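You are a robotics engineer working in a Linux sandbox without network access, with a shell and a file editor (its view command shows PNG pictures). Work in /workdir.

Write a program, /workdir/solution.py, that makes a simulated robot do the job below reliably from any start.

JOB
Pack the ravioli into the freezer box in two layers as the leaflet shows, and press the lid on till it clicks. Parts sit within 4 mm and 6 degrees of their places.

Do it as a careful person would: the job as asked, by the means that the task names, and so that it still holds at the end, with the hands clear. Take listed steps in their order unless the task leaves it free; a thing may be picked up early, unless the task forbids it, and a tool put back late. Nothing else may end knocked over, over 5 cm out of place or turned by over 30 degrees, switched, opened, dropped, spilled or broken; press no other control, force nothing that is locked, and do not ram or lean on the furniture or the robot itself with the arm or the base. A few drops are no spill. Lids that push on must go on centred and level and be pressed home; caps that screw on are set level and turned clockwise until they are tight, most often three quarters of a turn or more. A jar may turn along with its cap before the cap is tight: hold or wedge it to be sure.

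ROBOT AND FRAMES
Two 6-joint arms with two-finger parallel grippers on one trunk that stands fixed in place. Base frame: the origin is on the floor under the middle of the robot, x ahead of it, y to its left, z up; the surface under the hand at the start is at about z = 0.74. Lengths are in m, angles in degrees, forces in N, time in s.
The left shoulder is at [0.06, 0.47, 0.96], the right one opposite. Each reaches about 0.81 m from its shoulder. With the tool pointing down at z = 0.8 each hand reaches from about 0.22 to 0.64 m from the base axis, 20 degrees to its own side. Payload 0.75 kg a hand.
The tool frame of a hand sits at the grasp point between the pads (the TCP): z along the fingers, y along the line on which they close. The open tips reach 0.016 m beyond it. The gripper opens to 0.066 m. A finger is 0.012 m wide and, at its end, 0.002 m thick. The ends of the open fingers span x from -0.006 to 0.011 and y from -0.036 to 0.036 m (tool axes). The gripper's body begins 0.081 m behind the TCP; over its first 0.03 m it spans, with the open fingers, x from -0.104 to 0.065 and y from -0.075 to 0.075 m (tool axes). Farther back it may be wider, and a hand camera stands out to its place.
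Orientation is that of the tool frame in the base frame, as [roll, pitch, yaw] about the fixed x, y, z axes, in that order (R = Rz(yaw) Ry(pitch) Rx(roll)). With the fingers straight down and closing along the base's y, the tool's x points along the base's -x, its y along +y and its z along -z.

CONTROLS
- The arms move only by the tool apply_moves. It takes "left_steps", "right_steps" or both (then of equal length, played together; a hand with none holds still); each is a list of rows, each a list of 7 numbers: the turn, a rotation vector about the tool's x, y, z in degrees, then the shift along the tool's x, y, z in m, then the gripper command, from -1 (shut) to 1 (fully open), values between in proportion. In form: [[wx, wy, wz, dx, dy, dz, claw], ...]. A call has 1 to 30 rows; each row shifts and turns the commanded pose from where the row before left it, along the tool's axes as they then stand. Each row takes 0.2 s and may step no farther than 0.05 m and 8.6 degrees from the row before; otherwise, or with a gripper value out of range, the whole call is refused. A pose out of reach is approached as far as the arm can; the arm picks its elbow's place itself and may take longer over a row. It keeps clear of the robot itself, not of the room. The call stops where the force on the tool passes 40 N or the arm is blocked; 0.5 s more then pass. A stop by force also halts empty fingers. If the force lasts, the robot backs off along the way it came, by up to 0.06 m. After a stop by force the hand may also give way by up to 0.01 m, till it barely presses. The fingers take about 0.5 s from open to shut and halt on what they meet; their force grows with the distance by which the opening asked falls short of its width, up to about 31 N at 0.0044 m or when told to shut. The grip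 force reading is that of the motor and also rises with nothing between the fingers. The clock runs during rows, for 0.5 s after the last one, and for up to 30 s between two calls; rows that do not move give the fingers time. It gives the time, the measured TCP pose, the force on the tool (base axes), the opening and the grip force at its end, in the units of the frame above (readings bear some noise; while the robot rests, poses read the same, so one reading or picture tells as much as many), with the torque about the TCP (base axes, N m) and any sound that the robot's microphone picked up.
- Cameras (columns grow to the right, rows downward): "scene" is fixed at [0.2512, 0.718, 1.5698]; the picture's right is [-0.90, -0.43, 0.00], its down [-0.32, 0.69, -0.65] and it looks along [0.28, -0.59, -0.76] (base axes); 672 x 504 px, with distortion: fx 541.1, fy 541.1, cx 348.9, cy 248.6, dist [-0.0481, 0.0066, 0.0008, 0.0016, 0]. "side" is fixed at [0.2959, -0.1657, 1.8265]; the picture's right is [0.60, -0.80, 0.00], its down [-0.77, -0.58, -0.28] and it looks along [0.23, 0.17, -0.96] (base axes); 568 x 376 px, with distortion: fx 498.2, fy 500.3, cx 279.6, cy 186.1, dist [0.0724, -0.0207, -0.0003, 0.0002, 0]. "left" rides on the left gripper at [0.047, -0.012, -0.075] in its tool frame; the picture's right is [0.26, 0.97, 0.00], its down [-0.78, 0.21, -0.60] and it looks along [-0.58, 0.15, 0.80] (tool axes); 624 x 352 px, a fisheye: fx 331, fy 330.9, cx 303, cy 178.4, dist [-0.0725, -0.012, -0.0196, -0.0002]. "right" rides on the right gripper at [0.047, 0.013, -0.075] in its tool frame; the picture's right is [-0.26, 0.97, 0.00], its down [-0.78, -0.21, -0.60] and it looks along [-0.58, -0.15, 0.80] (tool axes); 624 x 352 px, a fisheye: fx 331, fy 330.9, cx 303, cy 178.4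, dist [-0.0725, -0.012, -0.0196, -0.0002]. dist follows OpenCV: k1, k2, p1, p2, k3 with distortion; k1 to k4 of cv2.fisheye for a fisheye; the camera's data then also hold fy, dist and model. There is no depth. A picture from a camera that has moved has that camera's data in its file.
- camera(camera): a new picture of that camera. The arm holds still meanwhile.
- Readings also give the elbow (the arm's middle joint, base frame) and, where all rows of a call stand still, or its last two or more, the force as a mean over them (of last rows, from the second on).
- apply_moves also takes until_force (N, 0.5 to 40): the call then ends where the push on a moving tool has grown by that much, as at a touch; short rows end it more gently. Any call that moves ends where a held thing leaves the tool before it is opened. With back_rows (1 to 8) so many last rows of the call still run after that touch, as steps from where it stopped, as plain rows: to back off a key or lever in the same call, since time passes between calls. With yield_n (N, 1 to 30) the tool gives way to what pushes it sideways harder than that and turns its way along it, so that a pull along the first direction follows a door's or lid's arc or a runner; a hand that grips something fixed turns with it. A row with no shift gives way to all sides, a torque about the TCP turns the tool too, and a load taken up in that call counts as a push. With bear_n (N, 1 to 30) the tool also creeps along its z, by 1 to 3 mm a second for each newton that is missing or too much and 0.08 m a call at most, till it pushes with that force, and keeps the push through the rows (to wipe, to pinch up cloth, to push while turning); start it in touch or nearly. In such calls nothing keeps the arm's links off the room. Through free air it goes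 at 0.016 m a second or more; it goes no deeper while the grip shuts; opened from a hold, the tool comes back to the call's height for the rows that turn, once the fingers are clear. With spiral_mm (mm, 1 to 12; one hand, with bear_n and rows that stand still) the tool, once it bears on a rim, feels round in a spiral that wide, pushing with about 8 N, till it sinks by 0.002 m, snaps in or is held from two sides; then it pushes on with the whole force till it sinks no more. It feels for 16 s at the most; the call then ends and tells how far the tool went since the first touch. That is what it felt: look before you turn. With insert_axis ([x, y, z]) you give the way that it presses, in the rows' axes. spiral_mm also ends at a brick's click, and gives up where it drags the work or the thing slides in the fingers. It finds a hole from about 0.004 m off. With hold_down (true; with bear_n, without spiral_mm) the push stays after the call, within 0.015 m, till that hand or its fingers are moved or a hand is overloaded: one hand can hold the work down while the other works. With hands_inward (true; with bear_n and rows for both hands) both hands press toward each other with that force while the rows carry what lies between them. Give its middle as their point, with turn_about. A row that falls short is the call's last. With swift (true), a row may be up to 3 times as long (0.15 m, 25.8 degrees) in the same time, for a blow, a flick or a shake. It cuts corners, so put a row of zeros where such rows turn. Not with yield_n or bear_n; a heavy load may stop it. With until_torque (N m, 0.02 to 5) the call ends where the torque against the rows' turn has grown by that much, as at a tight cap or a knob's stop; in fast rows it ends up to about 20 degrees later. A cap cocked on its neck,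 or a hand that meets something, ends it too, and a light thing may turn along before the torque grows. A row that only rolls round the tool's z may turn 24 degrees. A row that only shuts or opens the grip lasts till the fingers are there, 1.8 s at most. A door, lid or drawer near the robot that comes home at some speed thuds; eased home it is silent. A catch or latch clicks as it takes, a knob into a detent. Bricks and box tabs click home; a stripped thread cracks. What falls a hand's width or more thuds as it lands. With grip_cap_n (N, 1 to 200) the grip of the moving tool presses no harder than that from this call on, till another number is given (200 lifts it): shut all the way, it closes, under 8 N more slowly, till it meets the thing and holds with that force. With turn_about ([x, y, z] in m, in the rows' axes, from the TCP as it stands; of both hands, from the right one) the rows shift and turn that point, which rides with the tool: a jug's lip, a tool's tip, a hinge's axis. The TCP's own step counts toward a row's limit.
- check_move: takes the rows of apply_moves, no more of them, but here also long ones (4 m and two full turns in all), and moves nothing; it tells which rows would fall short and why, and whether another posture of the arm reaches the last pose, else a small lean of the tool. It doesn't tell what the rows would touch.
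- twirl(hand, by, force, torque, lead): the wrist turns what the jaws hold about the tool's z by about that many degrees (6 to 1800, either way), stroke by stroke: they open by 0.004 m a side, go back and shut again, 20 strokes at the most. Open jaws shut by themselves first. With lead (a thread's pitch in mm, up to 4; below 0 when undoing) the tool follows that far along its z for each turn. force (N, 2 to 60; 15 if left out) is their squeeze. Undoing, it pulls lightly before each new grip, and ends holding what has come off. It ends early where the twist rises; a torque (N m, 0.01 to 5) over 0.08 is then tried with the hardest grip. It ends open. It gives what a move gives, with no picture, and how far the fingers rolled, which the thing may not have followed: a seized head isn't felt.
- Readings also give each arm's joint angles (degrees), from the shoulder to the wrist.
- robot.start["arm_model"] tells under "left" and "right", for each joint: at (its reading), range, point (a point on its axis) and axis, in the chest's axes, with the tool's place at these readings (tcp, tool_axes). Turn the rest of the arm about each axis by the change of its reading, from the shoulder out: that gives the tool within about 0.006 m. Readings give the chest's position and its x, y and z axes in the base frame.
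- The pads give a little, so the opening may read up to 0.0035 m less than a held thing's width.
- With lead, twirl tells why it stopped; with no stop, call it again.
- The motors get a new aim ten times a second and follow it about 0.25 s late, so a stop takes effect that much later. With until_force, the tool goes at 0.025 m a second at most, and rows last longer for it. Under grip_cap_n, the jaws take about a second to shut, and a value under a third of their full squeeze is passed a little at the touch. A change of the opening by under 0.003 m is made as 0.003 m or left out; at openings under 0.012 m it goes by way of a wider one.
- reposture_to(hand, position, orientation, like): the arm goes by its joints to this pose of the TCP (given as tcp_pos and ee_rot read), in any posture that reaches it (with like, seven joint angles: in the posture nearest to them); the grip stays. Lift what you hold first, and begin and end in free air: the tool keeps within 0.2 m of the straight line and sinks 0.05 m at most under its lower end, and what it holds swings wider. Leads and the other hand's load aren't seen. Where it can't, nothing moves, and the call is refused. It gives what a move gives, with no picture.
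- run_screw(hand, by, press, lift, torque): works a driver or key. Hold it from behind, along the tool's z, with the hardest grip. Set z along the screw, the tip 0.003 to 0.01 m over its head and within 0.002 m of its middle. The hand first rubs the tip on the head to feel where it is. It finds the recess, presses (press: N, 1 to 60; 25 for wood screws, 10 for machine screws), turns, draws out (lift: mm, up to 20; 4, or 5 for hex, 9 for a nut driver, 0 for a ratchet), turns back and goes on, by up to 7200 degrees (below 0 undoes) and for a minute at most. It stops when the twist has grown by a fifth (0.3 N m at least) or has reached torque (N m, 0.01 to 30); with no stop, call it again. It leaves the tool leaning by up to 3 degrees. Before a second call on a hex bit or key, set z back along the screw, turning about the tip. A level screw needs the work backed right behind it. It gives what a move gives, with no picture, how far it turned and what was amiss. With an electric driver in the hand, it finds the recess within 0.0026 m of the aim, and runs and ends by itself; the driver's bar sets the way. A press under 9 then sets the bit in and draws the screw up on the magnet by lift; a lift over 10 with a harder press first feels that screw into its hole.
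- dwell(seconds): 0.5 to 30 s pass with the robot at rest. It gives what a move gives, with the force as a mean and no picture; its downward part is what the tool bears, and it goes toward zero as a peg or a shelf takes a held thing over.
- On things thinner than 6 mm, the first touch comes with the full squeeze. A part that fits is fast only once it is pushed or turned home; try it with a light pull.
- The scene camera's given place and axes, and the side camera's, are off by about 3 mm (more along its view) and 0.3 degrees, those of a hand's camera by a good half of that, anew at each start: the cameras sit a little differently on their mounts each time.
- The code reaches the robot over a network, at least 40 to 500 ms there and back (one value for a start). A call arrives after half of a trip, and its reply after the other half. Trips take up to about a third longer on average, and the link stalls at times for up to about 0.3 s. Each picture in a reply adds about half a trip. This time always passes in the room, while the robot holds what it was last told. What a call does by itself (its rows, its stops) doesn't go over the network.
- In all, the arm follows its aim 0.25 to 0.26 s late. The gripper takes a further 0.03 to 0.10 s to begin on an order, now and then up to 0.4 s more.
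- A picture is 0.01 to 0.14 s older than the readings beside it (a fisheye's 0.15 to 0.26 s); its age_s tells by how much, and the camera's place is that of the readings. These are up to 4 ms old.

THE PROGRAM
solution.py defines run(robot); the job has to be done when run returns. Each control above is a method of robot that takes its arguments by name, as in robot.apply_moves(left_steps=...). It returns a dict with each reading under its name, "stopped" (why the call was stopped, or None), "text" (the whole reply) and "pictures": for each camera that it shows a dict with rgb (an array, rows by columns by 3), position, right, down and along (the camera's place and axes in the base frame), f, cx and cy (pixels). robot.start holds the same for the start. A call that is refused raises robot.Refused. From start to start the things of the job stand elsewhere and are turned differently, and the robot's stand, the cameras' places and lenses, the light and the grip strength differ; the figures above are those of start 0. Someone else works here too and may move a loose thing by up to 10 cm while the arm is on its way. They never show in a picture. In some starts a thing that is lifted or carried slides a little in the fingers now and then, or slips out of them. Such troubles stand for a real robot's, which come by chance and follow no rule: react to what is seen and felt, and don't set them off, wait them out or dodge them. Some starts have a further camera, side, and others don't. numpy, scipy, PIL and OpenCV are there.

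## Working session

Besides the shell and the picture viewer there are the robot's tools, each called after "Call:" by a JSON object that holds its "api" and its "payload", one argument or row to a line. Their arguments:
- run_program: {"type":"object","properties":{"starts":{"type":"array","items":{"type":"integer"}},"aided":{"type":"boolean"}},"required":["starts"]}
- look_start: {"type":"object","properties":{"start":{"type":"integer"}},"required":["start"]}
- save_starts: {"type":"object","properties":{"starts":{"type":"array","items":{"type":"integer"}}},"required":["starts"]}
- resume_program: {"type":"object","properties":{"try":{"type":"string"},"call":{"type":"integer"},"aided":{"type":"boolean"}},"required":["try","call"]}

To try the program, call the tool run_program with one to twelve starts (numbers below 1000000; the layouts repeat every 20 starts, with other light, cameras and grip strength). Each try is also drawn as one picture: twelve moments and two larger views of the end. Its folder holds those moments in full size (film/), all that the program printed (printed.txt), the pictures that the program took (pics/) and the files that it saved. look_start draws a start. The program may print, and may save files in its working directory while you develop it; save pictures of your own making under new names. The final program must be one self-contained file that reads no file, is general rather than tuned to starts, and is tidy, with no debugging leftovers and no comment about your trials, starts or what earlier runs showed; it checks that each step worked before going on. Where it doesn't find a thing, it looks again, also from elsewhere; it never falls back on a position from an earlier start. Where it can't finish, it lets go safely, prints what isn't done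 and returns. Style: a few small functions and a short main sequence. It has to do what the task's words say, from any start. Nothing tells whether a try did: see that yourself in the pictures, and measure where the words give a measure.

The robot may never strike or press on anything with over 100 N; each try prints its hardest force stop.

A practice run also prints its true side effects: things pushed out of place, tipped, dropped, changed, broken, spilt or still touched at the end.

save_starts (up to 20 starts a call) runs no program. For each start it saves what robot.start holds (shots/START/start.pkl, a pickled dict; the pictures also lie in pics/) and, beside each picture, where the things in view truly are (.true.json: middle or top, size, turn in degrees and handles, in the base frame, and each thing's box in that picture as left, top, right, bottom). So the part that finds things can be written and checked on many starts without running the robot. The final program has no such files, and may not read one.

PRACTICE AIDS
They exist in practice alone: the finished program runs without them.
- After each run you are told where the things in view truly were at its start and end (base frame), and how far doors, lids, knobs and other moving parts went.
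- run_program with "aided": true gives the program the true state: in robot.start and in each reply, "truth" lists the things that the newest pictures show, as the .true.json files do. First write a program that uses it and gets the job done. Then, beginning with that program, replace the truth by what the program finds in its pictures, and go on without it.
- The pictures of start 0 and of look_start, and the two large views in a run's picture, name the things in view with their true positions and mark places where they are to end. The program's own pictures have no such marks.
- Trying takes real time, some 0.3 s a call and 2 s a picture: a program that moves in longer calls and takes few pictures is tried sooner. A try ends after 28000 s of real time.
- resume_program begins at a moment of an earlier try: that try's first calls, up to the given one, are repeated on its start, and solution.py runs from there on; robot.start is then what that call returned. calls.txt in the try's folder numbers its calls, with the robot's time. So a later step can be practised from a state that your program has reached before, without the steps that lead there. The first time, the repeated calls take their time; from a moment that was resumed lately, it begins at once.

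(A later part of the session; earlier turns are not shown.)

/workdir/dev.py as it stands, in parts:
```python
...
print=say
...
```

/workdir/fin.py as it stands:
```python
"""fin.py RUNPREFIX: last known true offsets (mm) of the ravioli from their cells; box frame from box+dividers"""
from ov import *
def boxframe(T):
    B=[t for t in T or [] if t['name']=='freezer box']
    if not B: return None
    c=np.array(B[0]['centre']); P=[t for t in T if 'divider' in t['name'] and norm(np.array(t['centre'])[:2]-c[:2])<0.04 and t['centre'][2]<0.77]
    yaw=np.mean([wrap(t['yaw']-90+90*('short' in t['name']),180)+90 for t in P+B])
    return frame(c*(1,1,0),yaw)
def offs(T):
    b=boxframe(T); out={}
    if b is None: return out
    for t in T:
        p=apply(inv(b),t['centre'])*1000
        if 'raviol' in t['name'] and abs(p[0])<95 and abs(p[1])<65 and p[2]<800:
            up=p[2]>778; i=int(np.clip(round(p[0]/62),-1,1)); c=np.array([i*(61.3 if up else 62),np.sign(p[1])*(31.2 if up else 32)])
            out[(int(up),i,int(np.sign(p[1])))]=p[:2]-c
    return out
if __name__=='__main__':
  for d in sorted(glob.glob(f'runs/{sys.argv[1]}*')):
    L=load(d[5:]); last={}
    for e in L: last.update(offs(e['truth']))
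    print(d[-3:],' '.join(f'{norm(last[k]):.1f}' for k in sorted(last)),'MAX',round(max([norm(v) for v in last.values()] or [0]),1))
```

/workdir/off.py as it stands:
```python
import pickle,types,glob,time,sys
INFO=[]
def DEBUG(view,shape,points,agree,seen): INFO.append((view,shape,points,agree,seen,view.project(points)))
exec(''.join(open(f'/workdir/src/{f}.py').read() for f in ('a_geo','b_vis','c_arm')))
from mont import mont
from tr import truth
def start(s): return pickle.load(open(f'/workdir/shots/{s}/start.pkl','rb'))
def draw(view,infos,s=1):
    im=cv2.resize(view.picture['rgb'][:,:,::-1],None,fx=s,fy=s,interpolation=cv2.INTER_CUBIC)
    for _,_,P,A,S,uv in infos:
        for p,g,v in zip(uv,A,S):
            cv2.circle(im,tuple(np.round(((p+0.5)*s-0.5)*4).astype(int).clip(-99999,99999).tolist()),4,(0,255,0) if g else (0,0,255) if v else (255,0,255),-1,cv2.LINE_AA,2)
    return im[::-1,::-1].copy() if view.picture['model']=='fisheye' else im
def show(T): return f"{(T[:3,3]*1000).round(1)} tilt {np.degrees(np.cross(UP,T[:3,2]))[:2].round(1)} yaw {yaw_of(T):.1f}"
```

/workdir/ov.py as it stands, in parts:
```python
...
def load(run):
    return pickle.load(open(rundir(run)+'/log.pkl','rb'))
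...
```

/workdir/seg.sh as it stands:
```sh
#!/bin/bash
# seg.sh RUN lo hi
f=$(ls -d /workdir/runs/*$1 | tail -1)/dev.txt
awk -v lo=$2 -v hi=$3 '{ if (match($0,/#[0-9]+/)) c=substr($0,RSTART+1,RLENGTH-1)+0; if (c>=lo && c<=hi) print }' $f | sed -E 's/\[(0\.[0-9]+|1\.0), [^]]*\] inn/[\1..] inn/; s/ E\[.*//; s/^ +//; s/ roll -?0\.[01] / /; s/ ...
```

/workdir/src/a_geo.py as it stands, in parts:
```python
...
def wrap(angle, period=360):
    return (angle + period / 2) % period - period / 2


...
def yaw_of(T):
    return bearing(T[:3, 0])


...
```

```bash
cd /workdir && cat > t40.py <<'EOF'
"""per raviolo: measured misfit at its last release vs the true offset then and later"""
from fin import *
import re
allrows=[]
for d in sorted(glob.glob(f'runs/{sys.argv[1]}*')):
    L=load(d[5:]); hist={}; seen=set(); boxes=[]
    for e in L:
        if e['call'] in seen or not e['truth']: continue
        seen.add(e['call'])
        for k,v in offs(e['truth']).items(): hist.setdefault(k,[]).append((e['call'],v))
        b=boxframe(e['truth'])
        if b is not None: boxes.append((e['call'],b))
    txt=open(d+'/dev.txt').read().split('\n'); rel=[]
    for i,l in enumerate(txt):
        if l.startswith('== ') and 'raviolo' in l:
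            c=int(l.split('call ')[1].split()[0]); m=[x for x in txt[max(i-6,0):i] if x.startswith('misfit')][-1]
            rel.append((c,np.array(re.findall(r'-?\d+\.\d*',m)[:2],float)))
    if len(sys.argv)>2 and sys.argv[2] in d:
        for k,h in sorted(hist.items()):
            out=[];last=None
            for c,v in h:
                if last is None or norm(v-last)>0.9: out.append(f'{c}:{v.round(1)}'); last=v
            print(k,' '.join(out))
        print([(c,m.tolist()) for c,m in rel])
        last=None
        for c,b in boxes:
            if last is None or norm((b-last)[:2,3])>0.0012: print(c,(b[:2,3]*1000).round(),round(yaw_of(b),1),end=' | '); last=b
EOF
python3 t40.py 019 138; echo; python3 t40.py 019 136; echo; grep "^==" runs/019_start138/dev.txt | cut -c1-40 | tr '\n' ' '
```

```text
(0, -1, -1) 415:[1.8 1.4] 498:[1.  0.9] 849:[2.  0.9]
(0, -1, 1) 472:[ 0.1 -1.9]
(0, 0, -1) 203:[-1.   2.9] 849:[0. 2.]
(0, 0, 1) 250:[ 1.  -1.9] 277:[-0.1  0. ] 321:[-0.1 -1. ] 415:[ 1.2 -1. ] 498:[0.9 0.1]
(0, 1, -1) 321:[0.1 0.1] 498:[0.1 1.1] 849:[0.1 0.1]
(0, 1, 1) 371:[-0.2  2.2] 498:[-0.2  4.2]
(1, -1, 1) 820:[0.1 0.7]
(1, 0, -1) 560:[2.  1.3] 585:[2.1 0.3] 849:[3.1 0.3]
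(1, 0, 1) 268:[-1.  -2.2] 630:[-0.1 -0.2] 849:[-0.1  0.8]
(1, 1, -1) 677:[-0.3  3.3] 849:[-0.3  4.3]
(1, 1, 1) 725:[-1.4  0.9] 759:[-1.3 -0.1] 820:[-1.4  0.9]
[(203, [-0.7, 1.6]), (277, [0.7, -0.9]), (321, [0.1, -0.7]), (371, [-0.4, 1.4]), (423, [1.7, 0.8]), (472, [0.5, -1.2]), (585, [2.4, -0.8]), (630, [0.8, -0.3]), (683, [0.1, 1.9]), (725, [-0.4, -0.4]), (769, [1.9, -0.6]), (820, [0.9, 0.0])]
0 [503.  71.] 82.0 | 33 [ 559. -256.] 88.0 | 59 [ 559. -254.] 88.0 | 76 [ 562. -255.] 88.0 | 84 [ 563. -254.] 88.0 | 98 [ 565. -254.] 88.0 | 415 [ 566. -253.] 88.5 | 849 [ 575. -247.] 88.0 | 
(0, -1, -1) 329:[-0.6  1.2] 373:[-1.5  0.9] 398:[-0.5  0.9] 705:[-2.  2.]
(0, -1, 1) 373:[-0.6 -0.1] 398:[ 0.4 -0.1] 705:[-1.  2.]
(0, 0, -1) 154:[0.5 1. ] 398:[0.6 0. ] 705:[-1.  1.]
(0, 0, 1) 195:[0.2 0. ] 284:[0.4 1. ] 329:[0.6 0. ] 705:[0. 1.]
(0, 1, -1) 244:[0.8 0.6] 705:[-0.  1.]
(0, 1, 1) 284:[1.4 1.1] 329:[0.6 0.8] 373:[0.4 2.1] 398:[0.4 1.1] 705:[-0.  2.]
(1, -1, -1) 642:[0.8 0.1] 705:[-0.7  2.2]
(1, -1, 1) 681:[-0.2 -0.3] 705:[-0.7  1.8]
(1, 0, -1) 448:[-0.4 -1.8] 473:[0.5 1.2] 705:[-1.   2.2]
(1, 0, 1) 517:[-0.5 -0.2] 705:[-1.   0.8]
(1, 1, -1) 563:[-0.8  2.3] 705:[-2.3  3.2]
[(154, [0.6, 0.7]), (195, [0.1, 0.6]), (244, [0.5, 0.3]), (284, [-0.4, 0.8]), (329, [-0.4, 2.1]), (373, [0.3, 0.1]), (473, [1.2, 0.9]), (517, [-0.6, 0.3]), (563, [-1.1, 1.8]), (603, [0.5, 0.1]), (642, [0.4, 0.9]), (681, [-0.5, 0.2])]
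0 [480. -30.] 75.0 | 32 [ 502. -311.] 89.0 | 87 [ 501. -313.] 89.0 | 329 [ 499. -312.] 89.2 | 398 [ 496. -314.] 89.0 | 705 [ 502. -309.] 90.0 | 
== room for the box call 15 clock 31.3 == box call 33 clock 67.4 == long divider call 59 clock 112.4 == short divider call 98 clock 182.4 == short divider call 123 clock 229.9 == orange raviolo call 203 clock 373.9 == orange raviolo call 277 clock 504.3 == orange raviolo call 321 clock 599.0 == orange raviolo call 371 clock 691.1 == orange raviolo call 423 clock 792.3 == orange raviolo call 472 clock 881.5 == shelf call 498 clock 930.4 == pink raviolo call 585 clock 1086.5 == pink raviolo call 630 clock 1168.5 == green raviolo call 683 clock 1275.6 == green raviolo call 725 clock 1346.1 == green raviolo call 769 clock 1428.1 == green raviolo call 820 clock 1524.2 == lid call 848 clock 1577.5 == FINAL 
```

```bash
cd /workdir && cat > t41.py <<'EOF'
"""shift of the ravioli relative to the box over the shelf step and the lid step (base axes, mm)"""
from ov import *
def state(T):
    B=[t for t in T if t['name']=='freezer box']
    if not B: return None
    c=np.array(B[0]['centre']); ins=[t for t in T if norm((np.array(t['centre'])-c)[:2])<0.085]
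    fr=[t for t in ins if t['name']=='freezer box' or 'divider' in t['name']]
    return c,B[0]['yaw'],[np.array(t['centre']) for t in ins if 'raviol' in t['name']],fr
for d in sorted(glob.glob('runs/01[789]*')):
    txt=open(d+'/dev.txt').read().split('\n'); M=[(l.split(' call ')[0][3:],int(l.split('call ')[1].split()[0])) for l in txt if l.startswith('== ') and ' call ' in l]
    L=load(d[5:]); TR={e['call']:e['truth'] for e in L if e['truth']}; calls=sorted(TR); out=d[-3:]
    for name in ('shelf','lid'):
        k=[i for i,m in enumerate(M) if m[0]==name]
        if not k: continue
        a=state(TR[max(c for c in calls if c<=M[k[0]-1][1])]); b=state(TR[calls[-1]] if name=='lid' else TR[max(c for c in calls if c<=M[k[0]][1])])
        if not a or not b: continue
        mv=b[0]-a[0]; S=[]
        for p in a[2]:
            q=[x for x in b[2] if norm(x-mv-p)<0.01]
            if q: S.append((q[0]-mv-p)[:2]*1000)
        if S: out+=f' | {name} box {(mv[:2]*1000).round()} dyaw {wrap(b[1]-a[1]):.0f} n{len(S)} rav {np.mean(S,0).round(1)}'
    print(out)
EOF
python3 t41.py; ./seg.sh 019_start138 822 849 140
```

```text
100
101
102
103
104
105
106
107
108
109
110
118
120 | shelf box [-3. -3.] dyaw 0 n6 rav [0.2 0.2] | lid box [8. 3.] dyaw 0 n11 rav [-1.  -0.4]
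121 | shelf box [-2. -3.] dyaw 0 n6 rav [ 0.7 -0.2] | lid box [8. 4.] dyaw 0 n11 rav [0.2 0. ]
122 | shelf box [-1. -3.] dyaw 0 n6 rav [-0.2  0.7] | lid box [8. 4.] dyaw 0 n11 rav [-0.7 -0.3]
123
124 | shelf box [-1. -2.] dyaw 0 n6 rav [0.  0.5]
125
126 | shelf box [-2. -1.] dyaw 0 n6 rav [0.5 0. ] | lid box [6. 6.] dyaw 0 n11 rav [-1.5 -0.1]
127 | shelf box [-3. -4.] dyaw 0 n6 rav [ 0.2 -0.2] | lid box [7. 4.] dyaw 0 n11 rav [0.7 0.2]
128 | shelf box [-3. -3.] dyaw 0 n6 rav [0.7 0. ] | lid box [8. 4.] dyaw 0 n11 rav [-0.4 -0.5]
129
130 | shelf box [-3. -3.] dyaw 1 n6 rav [ 0.2 -0.2] | lid box [10.  5.] dyaw 0 n11 rav [-1.1  0. ]
131 | shelf box [-2. -4.] dyaw 0 n6 rav [0.2 0. ] | lid box [7. 5.] dyaw 0 n11 rav [-0.8 -0.7]
123 | shelf box [-2. -3.] dyaw 0 n6 rav [-0.2 -0.3] | lid box [8. 3.] dyaw 0 n11 rav [-0.3 -0.3]
125 | shelf box [-3. -4.] dyaw 0 n6 rav [-0.3  0. ] | lid box [6. 4.] dyaw 0 n11 rav [-0.5 -1.2]
132
133
134 | shelf box [-3. -5.] dyaw 0 n6 rav [ 0.5 -0.2] | lid box [7. 3.] dyaw 0 n11 rav [-0.4 -0.7]
135 | shelf box [-4. -2.] dyaw 0 n6 rav [0.5 0. ] | lid box [9. 3.] dyaw 0 n11 rav [-0.3  0.1]
136 | shelf box [-3. -3.] dyaw 0 n6 rav [0.5 0.3] | lid box [6. 5.] dyaw 1 n11 rav [-1.2 -1. ]
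137 | shelf box [-2. -5.] dyaw 0 n6 rav [0.7 0.8] | lid box [9. 5.] dyaw -1 n11 rav [-0.6 -0.6]
138 | shelf box [-1.  0.] dyaw 0 n6 rav [-0.8 -0.3] | lid box [10.  6.] dyaw 0 n11 rav [0.  0.3]
139
140 | shelf box [-2. -3.] dyaw 0 n6 rav [ 0.2 -0.3] | lid box [20.  9.] dyaw 1 n11 rav [-0.   0.9]
150
spot#822 lid [ 444.2 -498.1 742. ] t[-0.2 0.1] y177.3 [0.91] inn[ 1.1 -4.5 2. ] 
mv#823 r to [ 444.2 -498.1 811. ] hd -2.7 lean -0.0 off [-3.6 -2.4 -3.1] r[-0.1 0.8 0. ] F[0.2, -1.0, 1.4] st 0.00
spot#824 lid [ 444. -498.2 742. ] t[-0.2 0.2] y177.2 [0.77] inn[-0.2 -0. 0.1] 
mv#825 r to [ 444. -498.2 774. ] hd -2.8 lean -0.0 off [2. 1.2 0.7] r[ 0.2 -0.2 -0.1] F[1.0, -0.9, 1.3] st 0.00
spot#826 lid [ 444. -498.2 742.1] t[-0.3 0.2] y177.2 [0.75] inn[-0. -0.1 0.1] 
mv#827 r to [ 444. -498.2 756.1] hd -2.8 lean -0.0 off [-1.4 -0.9 -0.5] r[-0.2 0.2 0.4] F[-0.2, 0.1, 0.8] st 0.00
mv#828 r to [ 444. -498.2 756.1] hd -2.8 lean -0.0 off [ 3.5 -0.7 0.9] r[-0.1 -0.2 -0.2] F[-3.3, 1.4, 1.3] st 0.00
mv#829 r to [ 444. -498.2 756.1] hd -2.8 lean -0.0 off [-1.3 1.2 -0.3] r[0.3 0.1 0.1] F[4.9, 0.5, -3.8] st 0.00
mv#830 r to [ 444. -498.2 756.1] hd -2.8 lean -0.0 off [ 0.8 -1.3 1.4] r[-0.3 -0. 0. ] F[-1.8, -1.1, -0.8] st 0.00
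grip#831 right 0.0000 {'grip_cap_n': 31} -> w 0.0134 F 24.8 at [ 445.3 -499.5 758. ] hd -2.7 lean 0.1 roll -0.4
mv#832 r to [ 445.3 -499.5 788. ] hd -2.7 lean 0.1 roll -0.4 off [-1.1 1.7 -1.4] r[0.3 0.1 0.3] F[-0.1, -0.4, -4.6] st 0.00
mv#834 r to [ 420.8 -508.5 911.7] hd -1.2 lean -0.0 off [-2. -0.9 2.6] r[-0.2 -0.3 -0.1] F[0.1, 0.1, -4.2] st 0.00
spot#835 box [ 556.3 -251.4 751.7] y88.4 [0.55..] inn[ 1.3 -0. -0.7] TRUE [ 564 -254 791] y88 t0
mv#836 r to [ 549.2 -256. 858. ] hd 88.1 lean 5.1 roll -6.9 off [ 1.9 -2. -5.2] r[-0.5 0.6 -0.3] F[-5.9, -2.2, -1.3] st 0.00
mv#838 r to [ 549.2 -255.9 843.1] hd 88.1 lean 5.0 roll -6.9 off [-2.1 -1.5 -4.2] r[-0.2 0.2 -0.1] F[6.3, 2.7, -2.3] st 0.00
mv#839 r to [ 549.2 -255.9 843.1] hd 88.1 lean 5.0 roll -6.9 off [-0.6 -0.2 -0.6] r[ 0.1 -0.2 0.2] F[1.8, 0.2, -3.5] st 0.00
mv#840 r to [ 549.2 -255.9 832.6] hd 88.1 lean 5.0 roll -6.9 off [-0.5 -0.3 1.5] r[-0.3 -0.3 0. ] F[0.4, -0.1, 1.1] st 0.00
mv#841 r to [ 561.4 -245.2 815.5] hd 88.4 lean 0.1 off [ 1. -0.1 1.7] r[-0.1 0. -0.3] F[-7.3, -3.8, 0.2] st 0.19
!! call 842 stopped: stopped in row 3 (right hand): the force on the tool changed by as much as was asked; the commanded pose now lies on th
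mv#842 r to [ 560.9 -246.8 812. ] hd 88.4 lean 0.1 off [1.9 1.6 4.1] r[ 0.2 -0.2 -0.2] F[3.5, 0.9, 2.9] st 0.16
!! call 844 heard: snap
!! call 844 text: ['heard: snap']
grip#846 right 0.0334 {} -> w 0.0333 F 0.0 at [ 565.6 -244.5 812.8] hd 88.2 lean 1.3 roll -1.3
mv#847 r to [ 565.6 -244.5 912.8] hd 88.2 lean 1.3 roll -1.3 off [ 0.8 -1.3 -11.5] r[-1. 1.3 -0.1] F[0.0, 1.5, -2.1] st 0.60
grip#848 right 0.0660 {} -> w 0.0661 F 0.1 at [ 566.6 -245.6 902.8] hd 88.1 lean 0.3 roll -0.1
== lid call 848 clock 1577.5
The box is packed and its lid has clicked.
== FINAL
END clock 1577.5
```

```bash
cd /workdir && wc -l src/* && cat src/a_geo.py src/c_arm.py
```

```text
   81 src/a_geo.py
  217 src/b_vis.py
  207 src/c_arm.py
  232 src/d_skill.py
  251 src/e_job.py
   82 src/f_main.py
 1070 total
import time
from collections import namedtuple
from contextlib import suppress
from itertools import chain, islice, product

import cv2
import numpy as np
from numpy.linalg import inv, norm
from scipy.linalg import block_diag
from scipy.spatial.transform import Rotation

UP = np.array([0.0, 0.0, 1.0])


# ---------------------------------------------------------------- geometry

def turn(vector):
    """Rotation matrix of a rotation vector (radians)."""
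    return cv2.Rodrigues(np.asarray(vector, float))[0]


def rotvec(R):
    return Rotation.from_matrix(R).as_rotvec()


def frame(place=(0, 0, 0), yaw=0.0, R=None):
    T = np.eye(4)
    T[:3, :3] = turn(UP * np.radians(yaw)) if R is None else R
    T[:3, 3] = place
    return T


def apply(T, points):
    return np.asarray(points) @ T[:3, :3].T + T[:3, 3]


def wrap(angle, period=360):
    return (angle + period / 2) % period - period / 2


def bearing(vector):
    return np.degrees(np.arctan2(vector[1], vector[0]))


def yaw_of(T):
    return bearing(T[:3, 0])


def raised(T, height):
    return frame(UP * height) @ T


def upright(T):
    return frame(T[:3, 3], yaw_of(T))


def nudged(T, change):
    """A pose after a small change: three numbers of shift, then three of turn about its own origin."""
    return frame(T[:3, 3] + change[:3], R=turn(change[3:]) @ T[:3, :3])


def lever(offset):
    """Carries a small change over to a point at this offset."""
    return np.block([[np.eye(3), np.cross(offset, np.eye(3))], [np.zeros((3, 3)), np.eye(3)]])


def doubt(shift, turning):
    """Covariance of a small change, from its spreads along the axes (mm) and about them (degrees)."""
    return np.diag(np.r_[np.ones(3) * shift / 1000, np.ones(3) * np.radians(turning)] ** 2)


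def hand_at(tip, heading, lean=0.0):
    """Pose of the fingertips pointing down; the camera looks towards the heading, as do leaning fingers."""
    R = turn(UP * np.radians(heading)) @ turn([0, -np.radians(lean), 0]) @ np.diag([-1.0, 1.0, -1.0])
    return frame(tip, R=R)


def heading_of(T):
    return bearing(T[:3, 1]) - 90


# ---------------------------------------------------------------- arms

TIP = frame((0.0035, 0, 0.016))     # middle of the fingertips in the tool frame
WRIST = (-0.0035, 0, -0.216)        # the wrist, seen from the fingertips
REACH = 0.597                       # from shoulder to wrist
OPEN = 0.066
CLEAR_Z = 0.855                     # fingertips this high pass over everything on the board
JOINTS = [0, 1, 3, 4, 5, 6]         # those of the seven readings that move
PLAY = np.radians([0.18, 1.6, 1.0, 0.42, 0.55, 0.3])  # dead band of each joint, from its friction
ERRORS = block_diag(np.diag(np.radians([0.8, 0.6, 0.6, 1.8, 1.8, 2.2]) ** 2), doubt(1.2, 0.3))


class Trouble(Exception):
    """An attempt at a step has failed."""


class Arm:
    """One arm. Its poses are those of the fingertips.

    The offsets of its six joints and of its tool are learnt from every view, by a Kalman filter whose
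    covariance also covers the poses of the box and of the part at hand.
    """

    def __init__(self, robot, side, board):
        self.robot, self.side, self.board = robot, side, board
        model, chest = robot.start["arm_model"][side], np.array(robot.start["chest position"])
        self.zero = np.radians(model["at"])[JOINTS]
        self.points = np.array(model["point"])[JOINTS] + chest
        self.axes = [axis / norm(axis) for axis in np.array(model["axis"])[JOINTS]]
        self.tool = frame(model["tcp"] + chest, R=turn(rotvec(np.array(model["tool_axes"]).T)))
        self.shoulder = self.points[1]
        self.errors, self.covariance = np.zeros(12), block_diag(ERRORS, np.zeros((12, 12)))
        self.slack, self.claw, self.heard = np.zeros(6), 1.0, ""
        self.load = self.held = None  # the thing in the fingers, and its pose seen from them
        self.take(robot.start)
        self.mount, self.mount_errors = inv(self.forward(self.joints)[0]) @ camera_pose(robot.start["pictures"][side]), []

    def take(self, reply):
        self.reply, self.heard = reply, self.heard + (reply.get("heard") or "")
        R = Rotation.from_euler("xyz", reply[self.side + "_ee_rot"], degrees=True).as_matrix()
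        self.width, self.push = reply[self.side + "_width"], reply[self.side + "_force"][2]
        self.joints = self.solve(frame(reply[self.side + "_tcp_pos"], R=R), np.radians(reply[self.side + "_joint angles"])[JOINTS])

    @property
    def fingers(self):
        return nudged(np.eye(4), self.errors[6:]) @ TIP

    @property
    def pose(self):
        return self.forward(self.joints + self.errors[:6])[0] @ self.fingers

    @property
    def blinkered(self):
        """Whether a broad load leaves the camera only a view to the side."""
        return bool(self.load) and self.load.shape.broad

    def slopes(self, point):
        """How a point that rides with the hand changes with each of the arm's offsets."""
        T, jacobian = self.forward(self.joints + self.errors[:6])
        return lever(point - T[:3, 3]) @ np.c_[jacobian, block_diag(T[:3, :3], T[:3, :3])]

    def forward(self, joints):
        T, lines = np.eye(4), []
        for axis, point, angle in zip(self.axes, self.points, joints - self.zero):
            lines.append((T[:3, :3] @ axis, apply(T, point)))
            R = turn(axis * angle)
            T = T @ frame(point - R @ point, R=R)
        T = T @ self.tool
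        axes, points = np.moveaxis(np.array(lines), 1, 0)
        return T, np.c_[np.cross(axes, T[:3, 3] - points), axes].T

    def solve(self, goal, joints):
        for _ in range(5):
            T, jacobian = self.forward(joints)
            error = np.r_[goal[:3, 3] - T[:3, 3], rotvec(goal[:3, :3] @ T[:3, :3].T)]
            joints = joints + np.linalg.solve(jacobian, error)
        return joints

    def stretch(self, pose):
        """The way from shoulder to wrist for this pose."""
        return apply(pose, WRIST) - self.shoulder

    def twist(self, pose):
        """The roll of the wrist for this pose, in degrees."""
        return wrap(heading_of(pose) - bearing(self.stretch(pose)))

    def bend(self, pose):
        """The angle between forearm and fingers for this pose, in degrees."""
        stretch = self.stretch(pose)
        dip = np.arccos(min(norm(stretch) / (REACH + 0.009), 1)) - np.arcsin(stretch[2] / norm(stretch))
        return np.degrees(np.arccos(np.r_[np.cos(dip) * stretch[:2] / norm(stretch[:2]), -np.sin(dip)] @ pose[:3, 2]))

    def strain(self, *poses):
        """0 where the poses are easy; over 1 where one is too far, or has the wrist too twisted or too straight."""
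        return max(max((norm(self.stretch(pose)) - REACH + 0.05) / 0.045, (abs(self.twist(pose)) - 130) / 31,
                       (25 - self.bend(pose)) / 22, 0) for pose in poses)

    def path(self, start, goal, speed):
        """An eased straight path, a pose a row, that turns the wrist the way round that it can go."""
        swing = self.twist(goal) - self.twist(start) + wrap(bearing(self.stretch(goal)) - bearing(self.stretch(start)))
        tilt = rotvec(start[:3, :3].T @ turn(UP * np.radians(-swing)) @ goal[:3, :3])
        way = goal[:3, 3] - start[:3, 3]
        rows = max(norm(way) / (0.2 * speed), (abs(swing) + np.degrees(norm(tilt))) / min(5.0, 50 * speed))
        count = np.arange(1, rows + (1.6 if rows > 1 else 1.01))
        steps = np.minimum(np.minimum(count, count[::-1]), 2.5)
        for t in np.cumsum(steps) / steps.sum():
            pose = frame(start[:3, 3] + t * way, R=turn(UP * np.radians(t * swing)) @ start[:3, :3] @ turn(t * tilt))
            stretch = self.stretch(pose)
            yield frame(stretch * min(0, REACH / norm(stretch) - 1)) @ pose

    def send(self, rows, **options):
        for k in range(0, len(rows), 30):
            steps = [[float(v) for v in (*row, self.claw)] for row in rows[k:k + 30]]
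            try:
                self.take(self.robot.apply_moves(**{self.side + "_steps": steps}, **options))
            except self.robot.Refused as refusal:
                raise Trouble(f"a move was refused: {refusal}") from refusal
            if self.load and (self.width < 0.4 * self.load.shape.hold or "left the tool" in (self.reply["stopped"] or "")):
                raise Trouble(f"the {self.unload().shape.name} slipped out of the fingers")
            if self.reply["stopped"] and not options:
                raise Trouble(f"the {self.side} arm met something")

    def unload(self):
        thing, self.load = self.load, None
        thing.put(self.pose @ self.held)
        thing.span = min(thing.span, 0.06)
        return thing

    def move(self, *goals, speed=0.13, gain=1.0, **options):
        """Go through the poses. A joint that reverses is given its dead band on top."""
        rows, start, joints = [], self.pose, self.joints
        aim = self.forward(joints + self.slack * PLAY / 2)[0]
        for goal in goals:
            for pose in self.path(start, goal, speed):
                change = gain * (self.solve(pose @ inv(self.fingers), joints + self.errors[:6]) - self.errors[:6] - joints)
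                joints, self.slack = joints + change, np.clip(self.slack + 22 * change / PLAY, -1, 1)
                step = inv(aim) @ (aim := self.forward(joints + self.slack * PLAY / 2)[0])
                rows.append(np.r_[np.degrees(rotvec(step[:3, :3])), step[:3, 3]])
            start = goal
        self.send(rows, **options)

    def travel(self, goal):
        """Go to a pose, over the top of everything unless it is close by."""
        ends = [self.pose, goal]
        if norm((goal - self.pose)[:2, 3]) < 0.025 and abs(self.twist(goal) - self.twist(self.pose)) < 20:
            ends = []
        self.move(*[raised(T, CLEAR_Z - T[2, 3]) for T in ends if T[2, 3] < CLEAR_Z], goal)

    def miss(self, goal):
        """How far the hand is from a pose: height counts less, and a degree as much as 1.5 mm."""
        pose = self.pose
        return max(norm((goal - pose)[:3, 3] * (1, 1, 0.6)), 0.085 * norm(rotvec(pose[:3, :3].T @ goal[:3, :3])))

    def ease(self, goal, within=0.0012, tries=5):
        """Go slowly to a pose, and correct what the soft joints have left."""
        self.move(goal, speed=0.04)
        for _ in range(tries):
            if self.push > 12:
                raise Trouble(f"something holds the {self.side} hand up")
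            if self.miss(goal) > within:
                self.move(goal, gain=0.7)

    def grip(self, opening, **options):
        self.claw = 2 * opening / OPEN - 1 if opening < OPEN - 0.005 else 1
        self.send(np.zeros((2, 6)), **options)

    def view(self):
        time.sleep(0.3)  # a picture is older than its readings, so the arm must have been at rest
        picture = self.robot.camera(camera=self.side)["pictures"][self.side]
        self.joints = self.solve(camera_pose(picture) @ inv(self.mount), self.joints)
        self.covariance[:12, :12] += 0.0003 * ERRORS
        view = hand_view(picture, self.mount, self.width)
        if self.width > OPEN - 0.001:
            self.mount_errors += mount_error(view, self.width)
        error = np.median(self.mount_errors, axis=0) if self.mount_errors else np.zeros(3)
        view.pose = self.pose @ inv(TIP) @ frame(error) @ self.mount
        return view


def hand_view(picture, mount, width):
    """A view in the tool frame. Dark patches count as unseen only at the fingers and the lens's rim."""
    view = View(picture, mount)
    finger = np.array([*product((-3, 11), (-1, 3), [17]), *product((-48, 36), (-1, 85), [-64])]) / 1000 + (0, width / 2, 0)
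    rows, columns = np.indices(view.unseen.shape)
    rim = np.hypot(columns - picture["cx"], rows - picture["cy"]) > 0.9 * picture["f"]
    view.unseen &= rim | view.cover([finger, finger * (1, -1, 1)], np.eye(4))
    return view


def mount_error(view, width):
    """Where the camera truly sits, from the open fingertips in a view given in the tool frame; [] if unclear."""
    bright, rows, gaps = view.rgb.max(2), [], []
    for side in (-1, 1):
        corner = np.array([0.0085, side * width / 2, 0.016])
        pixel = view.project(corner)
        outward = view.project(corner + np.array([3, -side * 3, 10]) * 1e-4) - pixel
        patch = cv2.getRectSubPix(bright, (45, 45), tuple(pixel))
        dark, light = np.percentile(patch, [5, 50])
        spots = np.argwhere(patch < dark + 0.35 * (light - dark))[:, ::-1] - 22
        if light < 2 * dark or not len(spots):
            return []
        gaps.append(spots[np.argsort(spots @ outward)[-3:]].mean(0) + 0.7 * outward / norm(outward))
        rows.append((view.project(corner - np.eye(3) * 1e-4) - pixel).T / 1e-4)
    error, rest = np.linalg.lstsq(np.vstack(rows), np.hstack(gaps), rcond=None)[:2]
    return [error] if rest[0] < 6 and norm(error) < 0.007 else []
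```

```bash
cd /workdir && cat src/b_vis.py
```

```text
# ---------------------------------------------------------------- shapes of the things (mm)

TABLE_Z, BOARD_Z = 0.740, 0.752


def slab(length, width, levels, radius=0.0, at=(0, 0)):
    """Corners of a block with rounded upright edges; levels lists (height, inset)."""
    angle = np.radians(np.add.outer([0, 90, 180, 270], [0, 30, 60, 90]).ravel())
    signs = np.repeat([[1, 1], [-1, 1], [-1, -1], [1, -1]], 4, axis=0)
    rings = []
    for z, inset in levels:
        r = max(radius - inset, 0)
        ring = signs * (np.array([length, width]) / 2 - inset - r) + r * np.c_[np.cos(angle), np.sin(angle)]
        rings.append(np.c_[ring + at, np.full(16, z)])
    return np.unique(np.vstack(rings).round(6), axis=0) / 1000


def turned(*profile):
    """Points of a round body; the profile lists (radius, height)."""
    angle = np.linspace(0, 2 * np.pi, 32, endpoint=False)
    return np.vstack([np.c_[r * np.cos(angle), r * np.sin(angle), np.full(32, z)] for r, z in profile]) / 1000


class Shape:
    """A thing as convex parts of one colour, and how thick it is where the fingers hold it.

    Its frame is at the middle of its foot, with x along its length.
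    """

    def __init__(self, name, colour, hold, *parts, mouth=None):
        self.name, self.colour, self.hold, self.parts, self.mouth = name, colour, hold / 1000, parts, mouth
        self.size = np.ptp(np.vstack(parts), axis=0)
        self.round, self.broad = self.size[0] < 0.05, self.size[1] > 0.1


BOARD = Shape("board", "wood", 0, slab(320, 880, [(-12, 0), (0, 0)], 10))
BOX = Shape("box", "white", 2.5, slab(192, 132, [(0, 0), (54, 0)], 6), mouth=slab(187, 127, [(54, 0)], 3.5))
SHELF = Shape("shelf", "white", 4, slab(183, 123, [(0, 0), (12, 0)], 3), slab(60, 4, [(0, 0), (26, 0)]))
LID = Shape("lid", "blue", 14, slab(199, 139, [(0, 0), (7, 0), (9, 1), (10, 3)], 7), slab(70, 14, [(10, 0), (25, 0)], 2))
LONG = Shape("long divider", "blue", 3, slab(184, 3, [(0, 0), (22, 0)]))
SHORT = Shape("short divider", "blue", 3, slab(124, 3, [(0, 0), (22, 0)]))
RAVIOLI = {colour: Shape(colour + " raviolo", colour, 33, turned((22.3, 0), (22.3, 2)),
                         turned((16.7, 2), (16.7, 9), (15.6, 12), (13, 14.8), (8, 16.6), (1, 17)))
           for colour in ("orange", "pink", "green")}


def silhouette(points, eye):
    """Corners of a convex part's outline as seen from the eye, and the outward normals of its sides."""
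    rays = (points - eye) / norm(points - eye, axis=1, keepdims=True)
    ahead = rays.mean(0) / norm(rays.mean(0))
    flat = rays @ np.linalg.svd(ahead[None])[2][1:].T / np.maximum(rays @ ahead, 0.02)[:, None]
    corners = points[cv2.convexHull(flat.astype(np.float32), returnPoints=False)[:, 0]]
    normals = np.cross(corners - eye, np.roll(corners, -1, 0) - eye)
    normals /= norm(normals, axis=1, keepdims=True) + 1e-15
    return corners, normals * -np.sign((normals @ ahead).sum())


def outline(parts, pose, eye, spacing):
    """Evenly spaced points on a thing's outline, with their outward normals."""
    hulls, found = [silhouette(apply(pose, part), eye) for part in parts], []
    for corners, normals in hulls:
        sides = np.roll(corners, -1, 0) - corners
        run = np.r_[0, np.cumsum(norm(sides, axis=1) + 1e-12)]
        along = np.arange(spacing / 2, run[-1], spacing)
        k = np.searchsorted(run, along) - 1
        points = corners[k] + sides[k] * ((along - run[k]) / np.diff(run)[k])[:, None]
        free = np.ones(len(points), bool)
        for other, planes in hulls:
            free &= other is corners or ((points - eye) @ planes.T).max(1) > 0.0008
        found.append(np.c_[points, normals[k]][free])
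    return np.hsplit(np.vstack(found), 2)


# ---------------------------------------------------------------- seeing

CUES = {  # weights of log red, green and blue, and the range that tells the colour from its surroundings
    "wood": ((1, 0, -1), -0.03, 0.4), "white": ((-1.8, 0, 1.8), -0.6, 0.3), "light": ((0.2, 0.3, 0.3), -0.8, 1),
    "blue": ((-0.6, 0, 0.6), 0.03, 1), "cool": ((-0.8, 0, 0.8), -1, 1), "orange": ((0.8, 0, -0.8), 0.38, 1),
    "pink": ((0.6, -0.95, 0.35), 0.05, 1), "green": ((-0.7, 1.3, -0.6), 0.1, 1)}


def camera_pose(picture):
    return frame(picture["position"], R=turn(rotvec(np.array([picture[k] for k in ("right", "down", "along")]).T)))


class View:
    """A picture and the pose that it was taken from. The robot's own dark parts count as unseen."""

    def __init__(self, picture, pose=None):
        self.picture, self.pose = picture, camera_pose(picture) if pose is None else pose
        self.rgb = cv2.GaussianBlur(picture["rgb"].astype(np.float32), (0, 0), 0.8)
        self.log = np.log(self.rgb + 12)
        bright = self.rgb.max(2)
        white = np.median(self.log[self.rgb.min(2) >= np.percentile(self.rgb.min(2), 90)], axis=0)
        self.log -= white
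        dark = (bright < 0.4 * np.percentile(bright, 90)) & (np.ptp(self.log, axis=2) < 0.4)
        dark = cv2.morphologyEx(dark.astype(np.uint8), cv2.MORPH_OPEN, np.ones((7, 7), np.uint8))
        self.unseen = cv2.dilate(dark, np.ones((7, 7), np.uint8)) > 0
        self.cues = {}

    @property
    def eye(self):
        return self.pose[:3, 3]

    def project(self, points):
        x, y, z = np.moveaxis((points - self.eye) @ self.pose[:3, :3], -1, 0)
        pic, r = self.picture, np.hypot(x, y) + 1e-12
        angle, d = np.arctan2(r, z), pic["dist"]
        if pic["model"] == "fisheye":
            k = angle * np.polyval([*d[::-1], 1], np.minimum(angle, 1.15) ** 2) / r
        else:
            plain = np.tan(np.minimum(angle, 1.0))
            k = plain * np.polyval([d[1], d[0], 1], plain ** 2) / r
        return np.stack([x * k * pic["f"] + pic["cx"], y * k * pic["fy"] + pic["cy"]], -1)

    def cover(self, parts, pose):
        """The pixels that convex parts at this pose cover, with a margin."""
        cover = np.zeros(self.unseen.shape, np.uint8)
        for part in parts:
            cv2.fillPoly(cover, [self.project(outline([part], pose, self.eye, 0.002)[0]).round().astype(np.int32)], 1)
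        return cv2.dilate(cover, np.ones((13, 13), np.uint8)) > 0

    def hide(self, shape, pose):
        self.unseen, self.cues = self.unseen | self.cover(shape.parts, pose), {}

    def sample(self, colour, pixels):
        """How much of a colour there is at these pixels; nan where they are unseen."""
        if colour not in self.cues:
            weights, low, high = CUES[colour]
            cue = (np.exp(self.log) if colour == "cool" else self.log) @ weights
            cue = np.minimum(cue, 0.8 - cue) if colour == "white" else cue  # white is neither warm nor blue
            self.cues[colour] = np.where(self.unseen, np.nan, np.clip(cue, low, high)).astype(np.float32)
        return cv2.remap(self.cues[colour], pixels.astype(np.float32), None, cv2.INTER_LINEAR, borderValue=np.nan)


def candidates(view, shape, around, span, turns=range(-90, 90, 6), cell=0.004):
    """Level poses within the span (x, y) of a pose, best first, where the outline has colour contrast."""
    half, rim = np.ceil(np.array(span) / cell).astype(int), int(norm(shape.size) / 2 / cell) + 4
    grid = np.stack(np.meshgrid(*[np.arange(-n - rim, n + rim + 1, 0.5) * cell for n in half], [0], indexing="ij"), -1)
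    layers, scores, turns = {}, [], [0] if shape.round else turns

    def window(height, offset):
        if height not in layers:
            layers[height] = cv2.pyrDown(view.sample(shape.colour, view.project(apply(around, grid[:, :, 0] + UP * height))))
        i, j = np.round(offset[:2] / cell).astype(int) + rim
        return layers[height][i:i + 2 * half[0] + 1, j:j + 2 * half[1] + 1]

    for yaw in turns:
        points, normals = outline(shape.parts, frame(yaw=yaw), apply(inv(around), view.eye), norm(shape.size) / 24)
        steps = normals * 1.2 * cell / norm(normals[:, :2], axis=1, keepdims=True)
        contrast = np.array([window(z, p - step) - window(z, p + step)
                             for p, step, z in zip(points, steps, np.round(points[:, 2] / 0.006) * 0.006)])
        seen = np.isfinite(contrast).sum(0)
        scores.append(np.nansum(np.clip(contrast, -0.1, 0.15), 0) / (0.15 * (seen + 0.3 * len(points))))
    scores = np.array(scores)
    while scores.max() > 0.15:
        k, i, j = np.unravel_index(scores.argmax(), scores.shape)
        yield around @ frame([*(([i, j] - half) * cell), 0], turns[k])
        scores[max(k - 3, 0):k + 4, max(i - 6, 0):i + 7, max(j - 6, 0):j + 7] = 0


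def edges(view, shape, pose, reach):
    """Outline points, their normals in the picture, and the edge strength at offsets along these normals."""
    points, normals = outline(shape.parts, pose, view.eye, min(0.004, norm(shape.size) / 40))
    outer = len(points)
    if shape.mouth is not None:
        inner, outward = outline([shape.mouth], pose, view.eye, 0.004)
        points, normals = np.r_[points, inner], np.r_[normals, -outward]
    pixels = view.project(points)
    tangents = view.project(points + 1e-4 * np.cross(normals, points - view.eye)) - pixels
    across = tangents[:, ::-1] * (1, -1) / norm(tangents, axis=1, keepdims=True)
    across *= np.sign(((view.project(points + 1e-4 * normals) - pixels) * across).sum(1))[:, None]
    offsets = np.arange(-reach - 1, reach + 1.1, 0.5)
    lines = pixels[:, None] + offsets[:, None] * across[:, None]

    def fall(cue):
        values = view.sample(cue, lines)
        return values[:, :-4] - values[:, 4:]

    drop = fall(shape.colour)
    if shape.colour == "white":  # a white rim also shows by being lighter than what lies beside it
        lighter = np.maximum(2 * fall("light"), 0) * (apply(inv(pose), points)[:, 2:] > 0.011)
        drop = np.r_[(drop + lighter)[:outer], 1.5 * lighter[outer:]]
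    if shape.colour == "blue":  # blur shifts a dark edge on the log scale, but not on the plain one
        drop = np.where(cv2.dilate(np.nan_to_num(drop), np.ones((1, 13))) > 0.04, fall("cool"), drop)
    strength = np.maximum(cv2.blur(np.nan_to_num(drop), (1, 3)) - 0.035, 0) ** 2
    strength /= strength.max(1, keepdims=True) + 0.004
    return points, across, strength, np.isfinite(drop[:, 2 * reach])


Fit = namedtuple("Fit", "pose share change doubt")


def fit(view, shape, guess, prior):
    """Draw the outline onto the picture's edges, as far as the guess's covariance (prior) allows.

    Gives the pose, the share of the outline that agrees, the change from the guess and its covariance.
    """
    change, firmness = np.zeros(6), inv(prior)
    for width in (12, 8, 5, 3, 2, 1.5):
        pose, reach = nudged(guess, change), int(2 * width + 1)
        points, across, strength, seen = edges(view, shape, pose, reach)
        offsets = np.arange(-reach, reach + 0.1, 0.5)
        moved = [view.project(apply(nudged(pose, nudge) @ inv(pose), points)) for nudge in np.eye(6) * 1e-5]
        slopes = ((np.array(moved) - view.project(points)) * across).sum(2).T / 1e-5
        step = np.zeros(6)
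        for _ in range(4):
            pull = strength * np.exp(-0.5 * ((offsets - (slopes @ step)[:, None]) / width) ** 2)
            gaps, best = pull @ offsets / (pull.sum(1) + 1e-9), pull.max(1)
            weights = best / (best + 0.15) * 25 / ((seen.sum() + 20) * (0.5 + width ** 2))
            left = inv(slopes.T * weights @ slopes + firmness)
            step = left @ (slopes.T * weights @ gaps - firmness @ change)
        change = change + step
    agree = seen & (best > 0.3) & (abs(gaps - slopes @ step) < 1.2)
    return Fit(nudged(guess, change), agree.sum() / (0.75 * seen.sum() + 0.25 * len(seen)), change, left)
```

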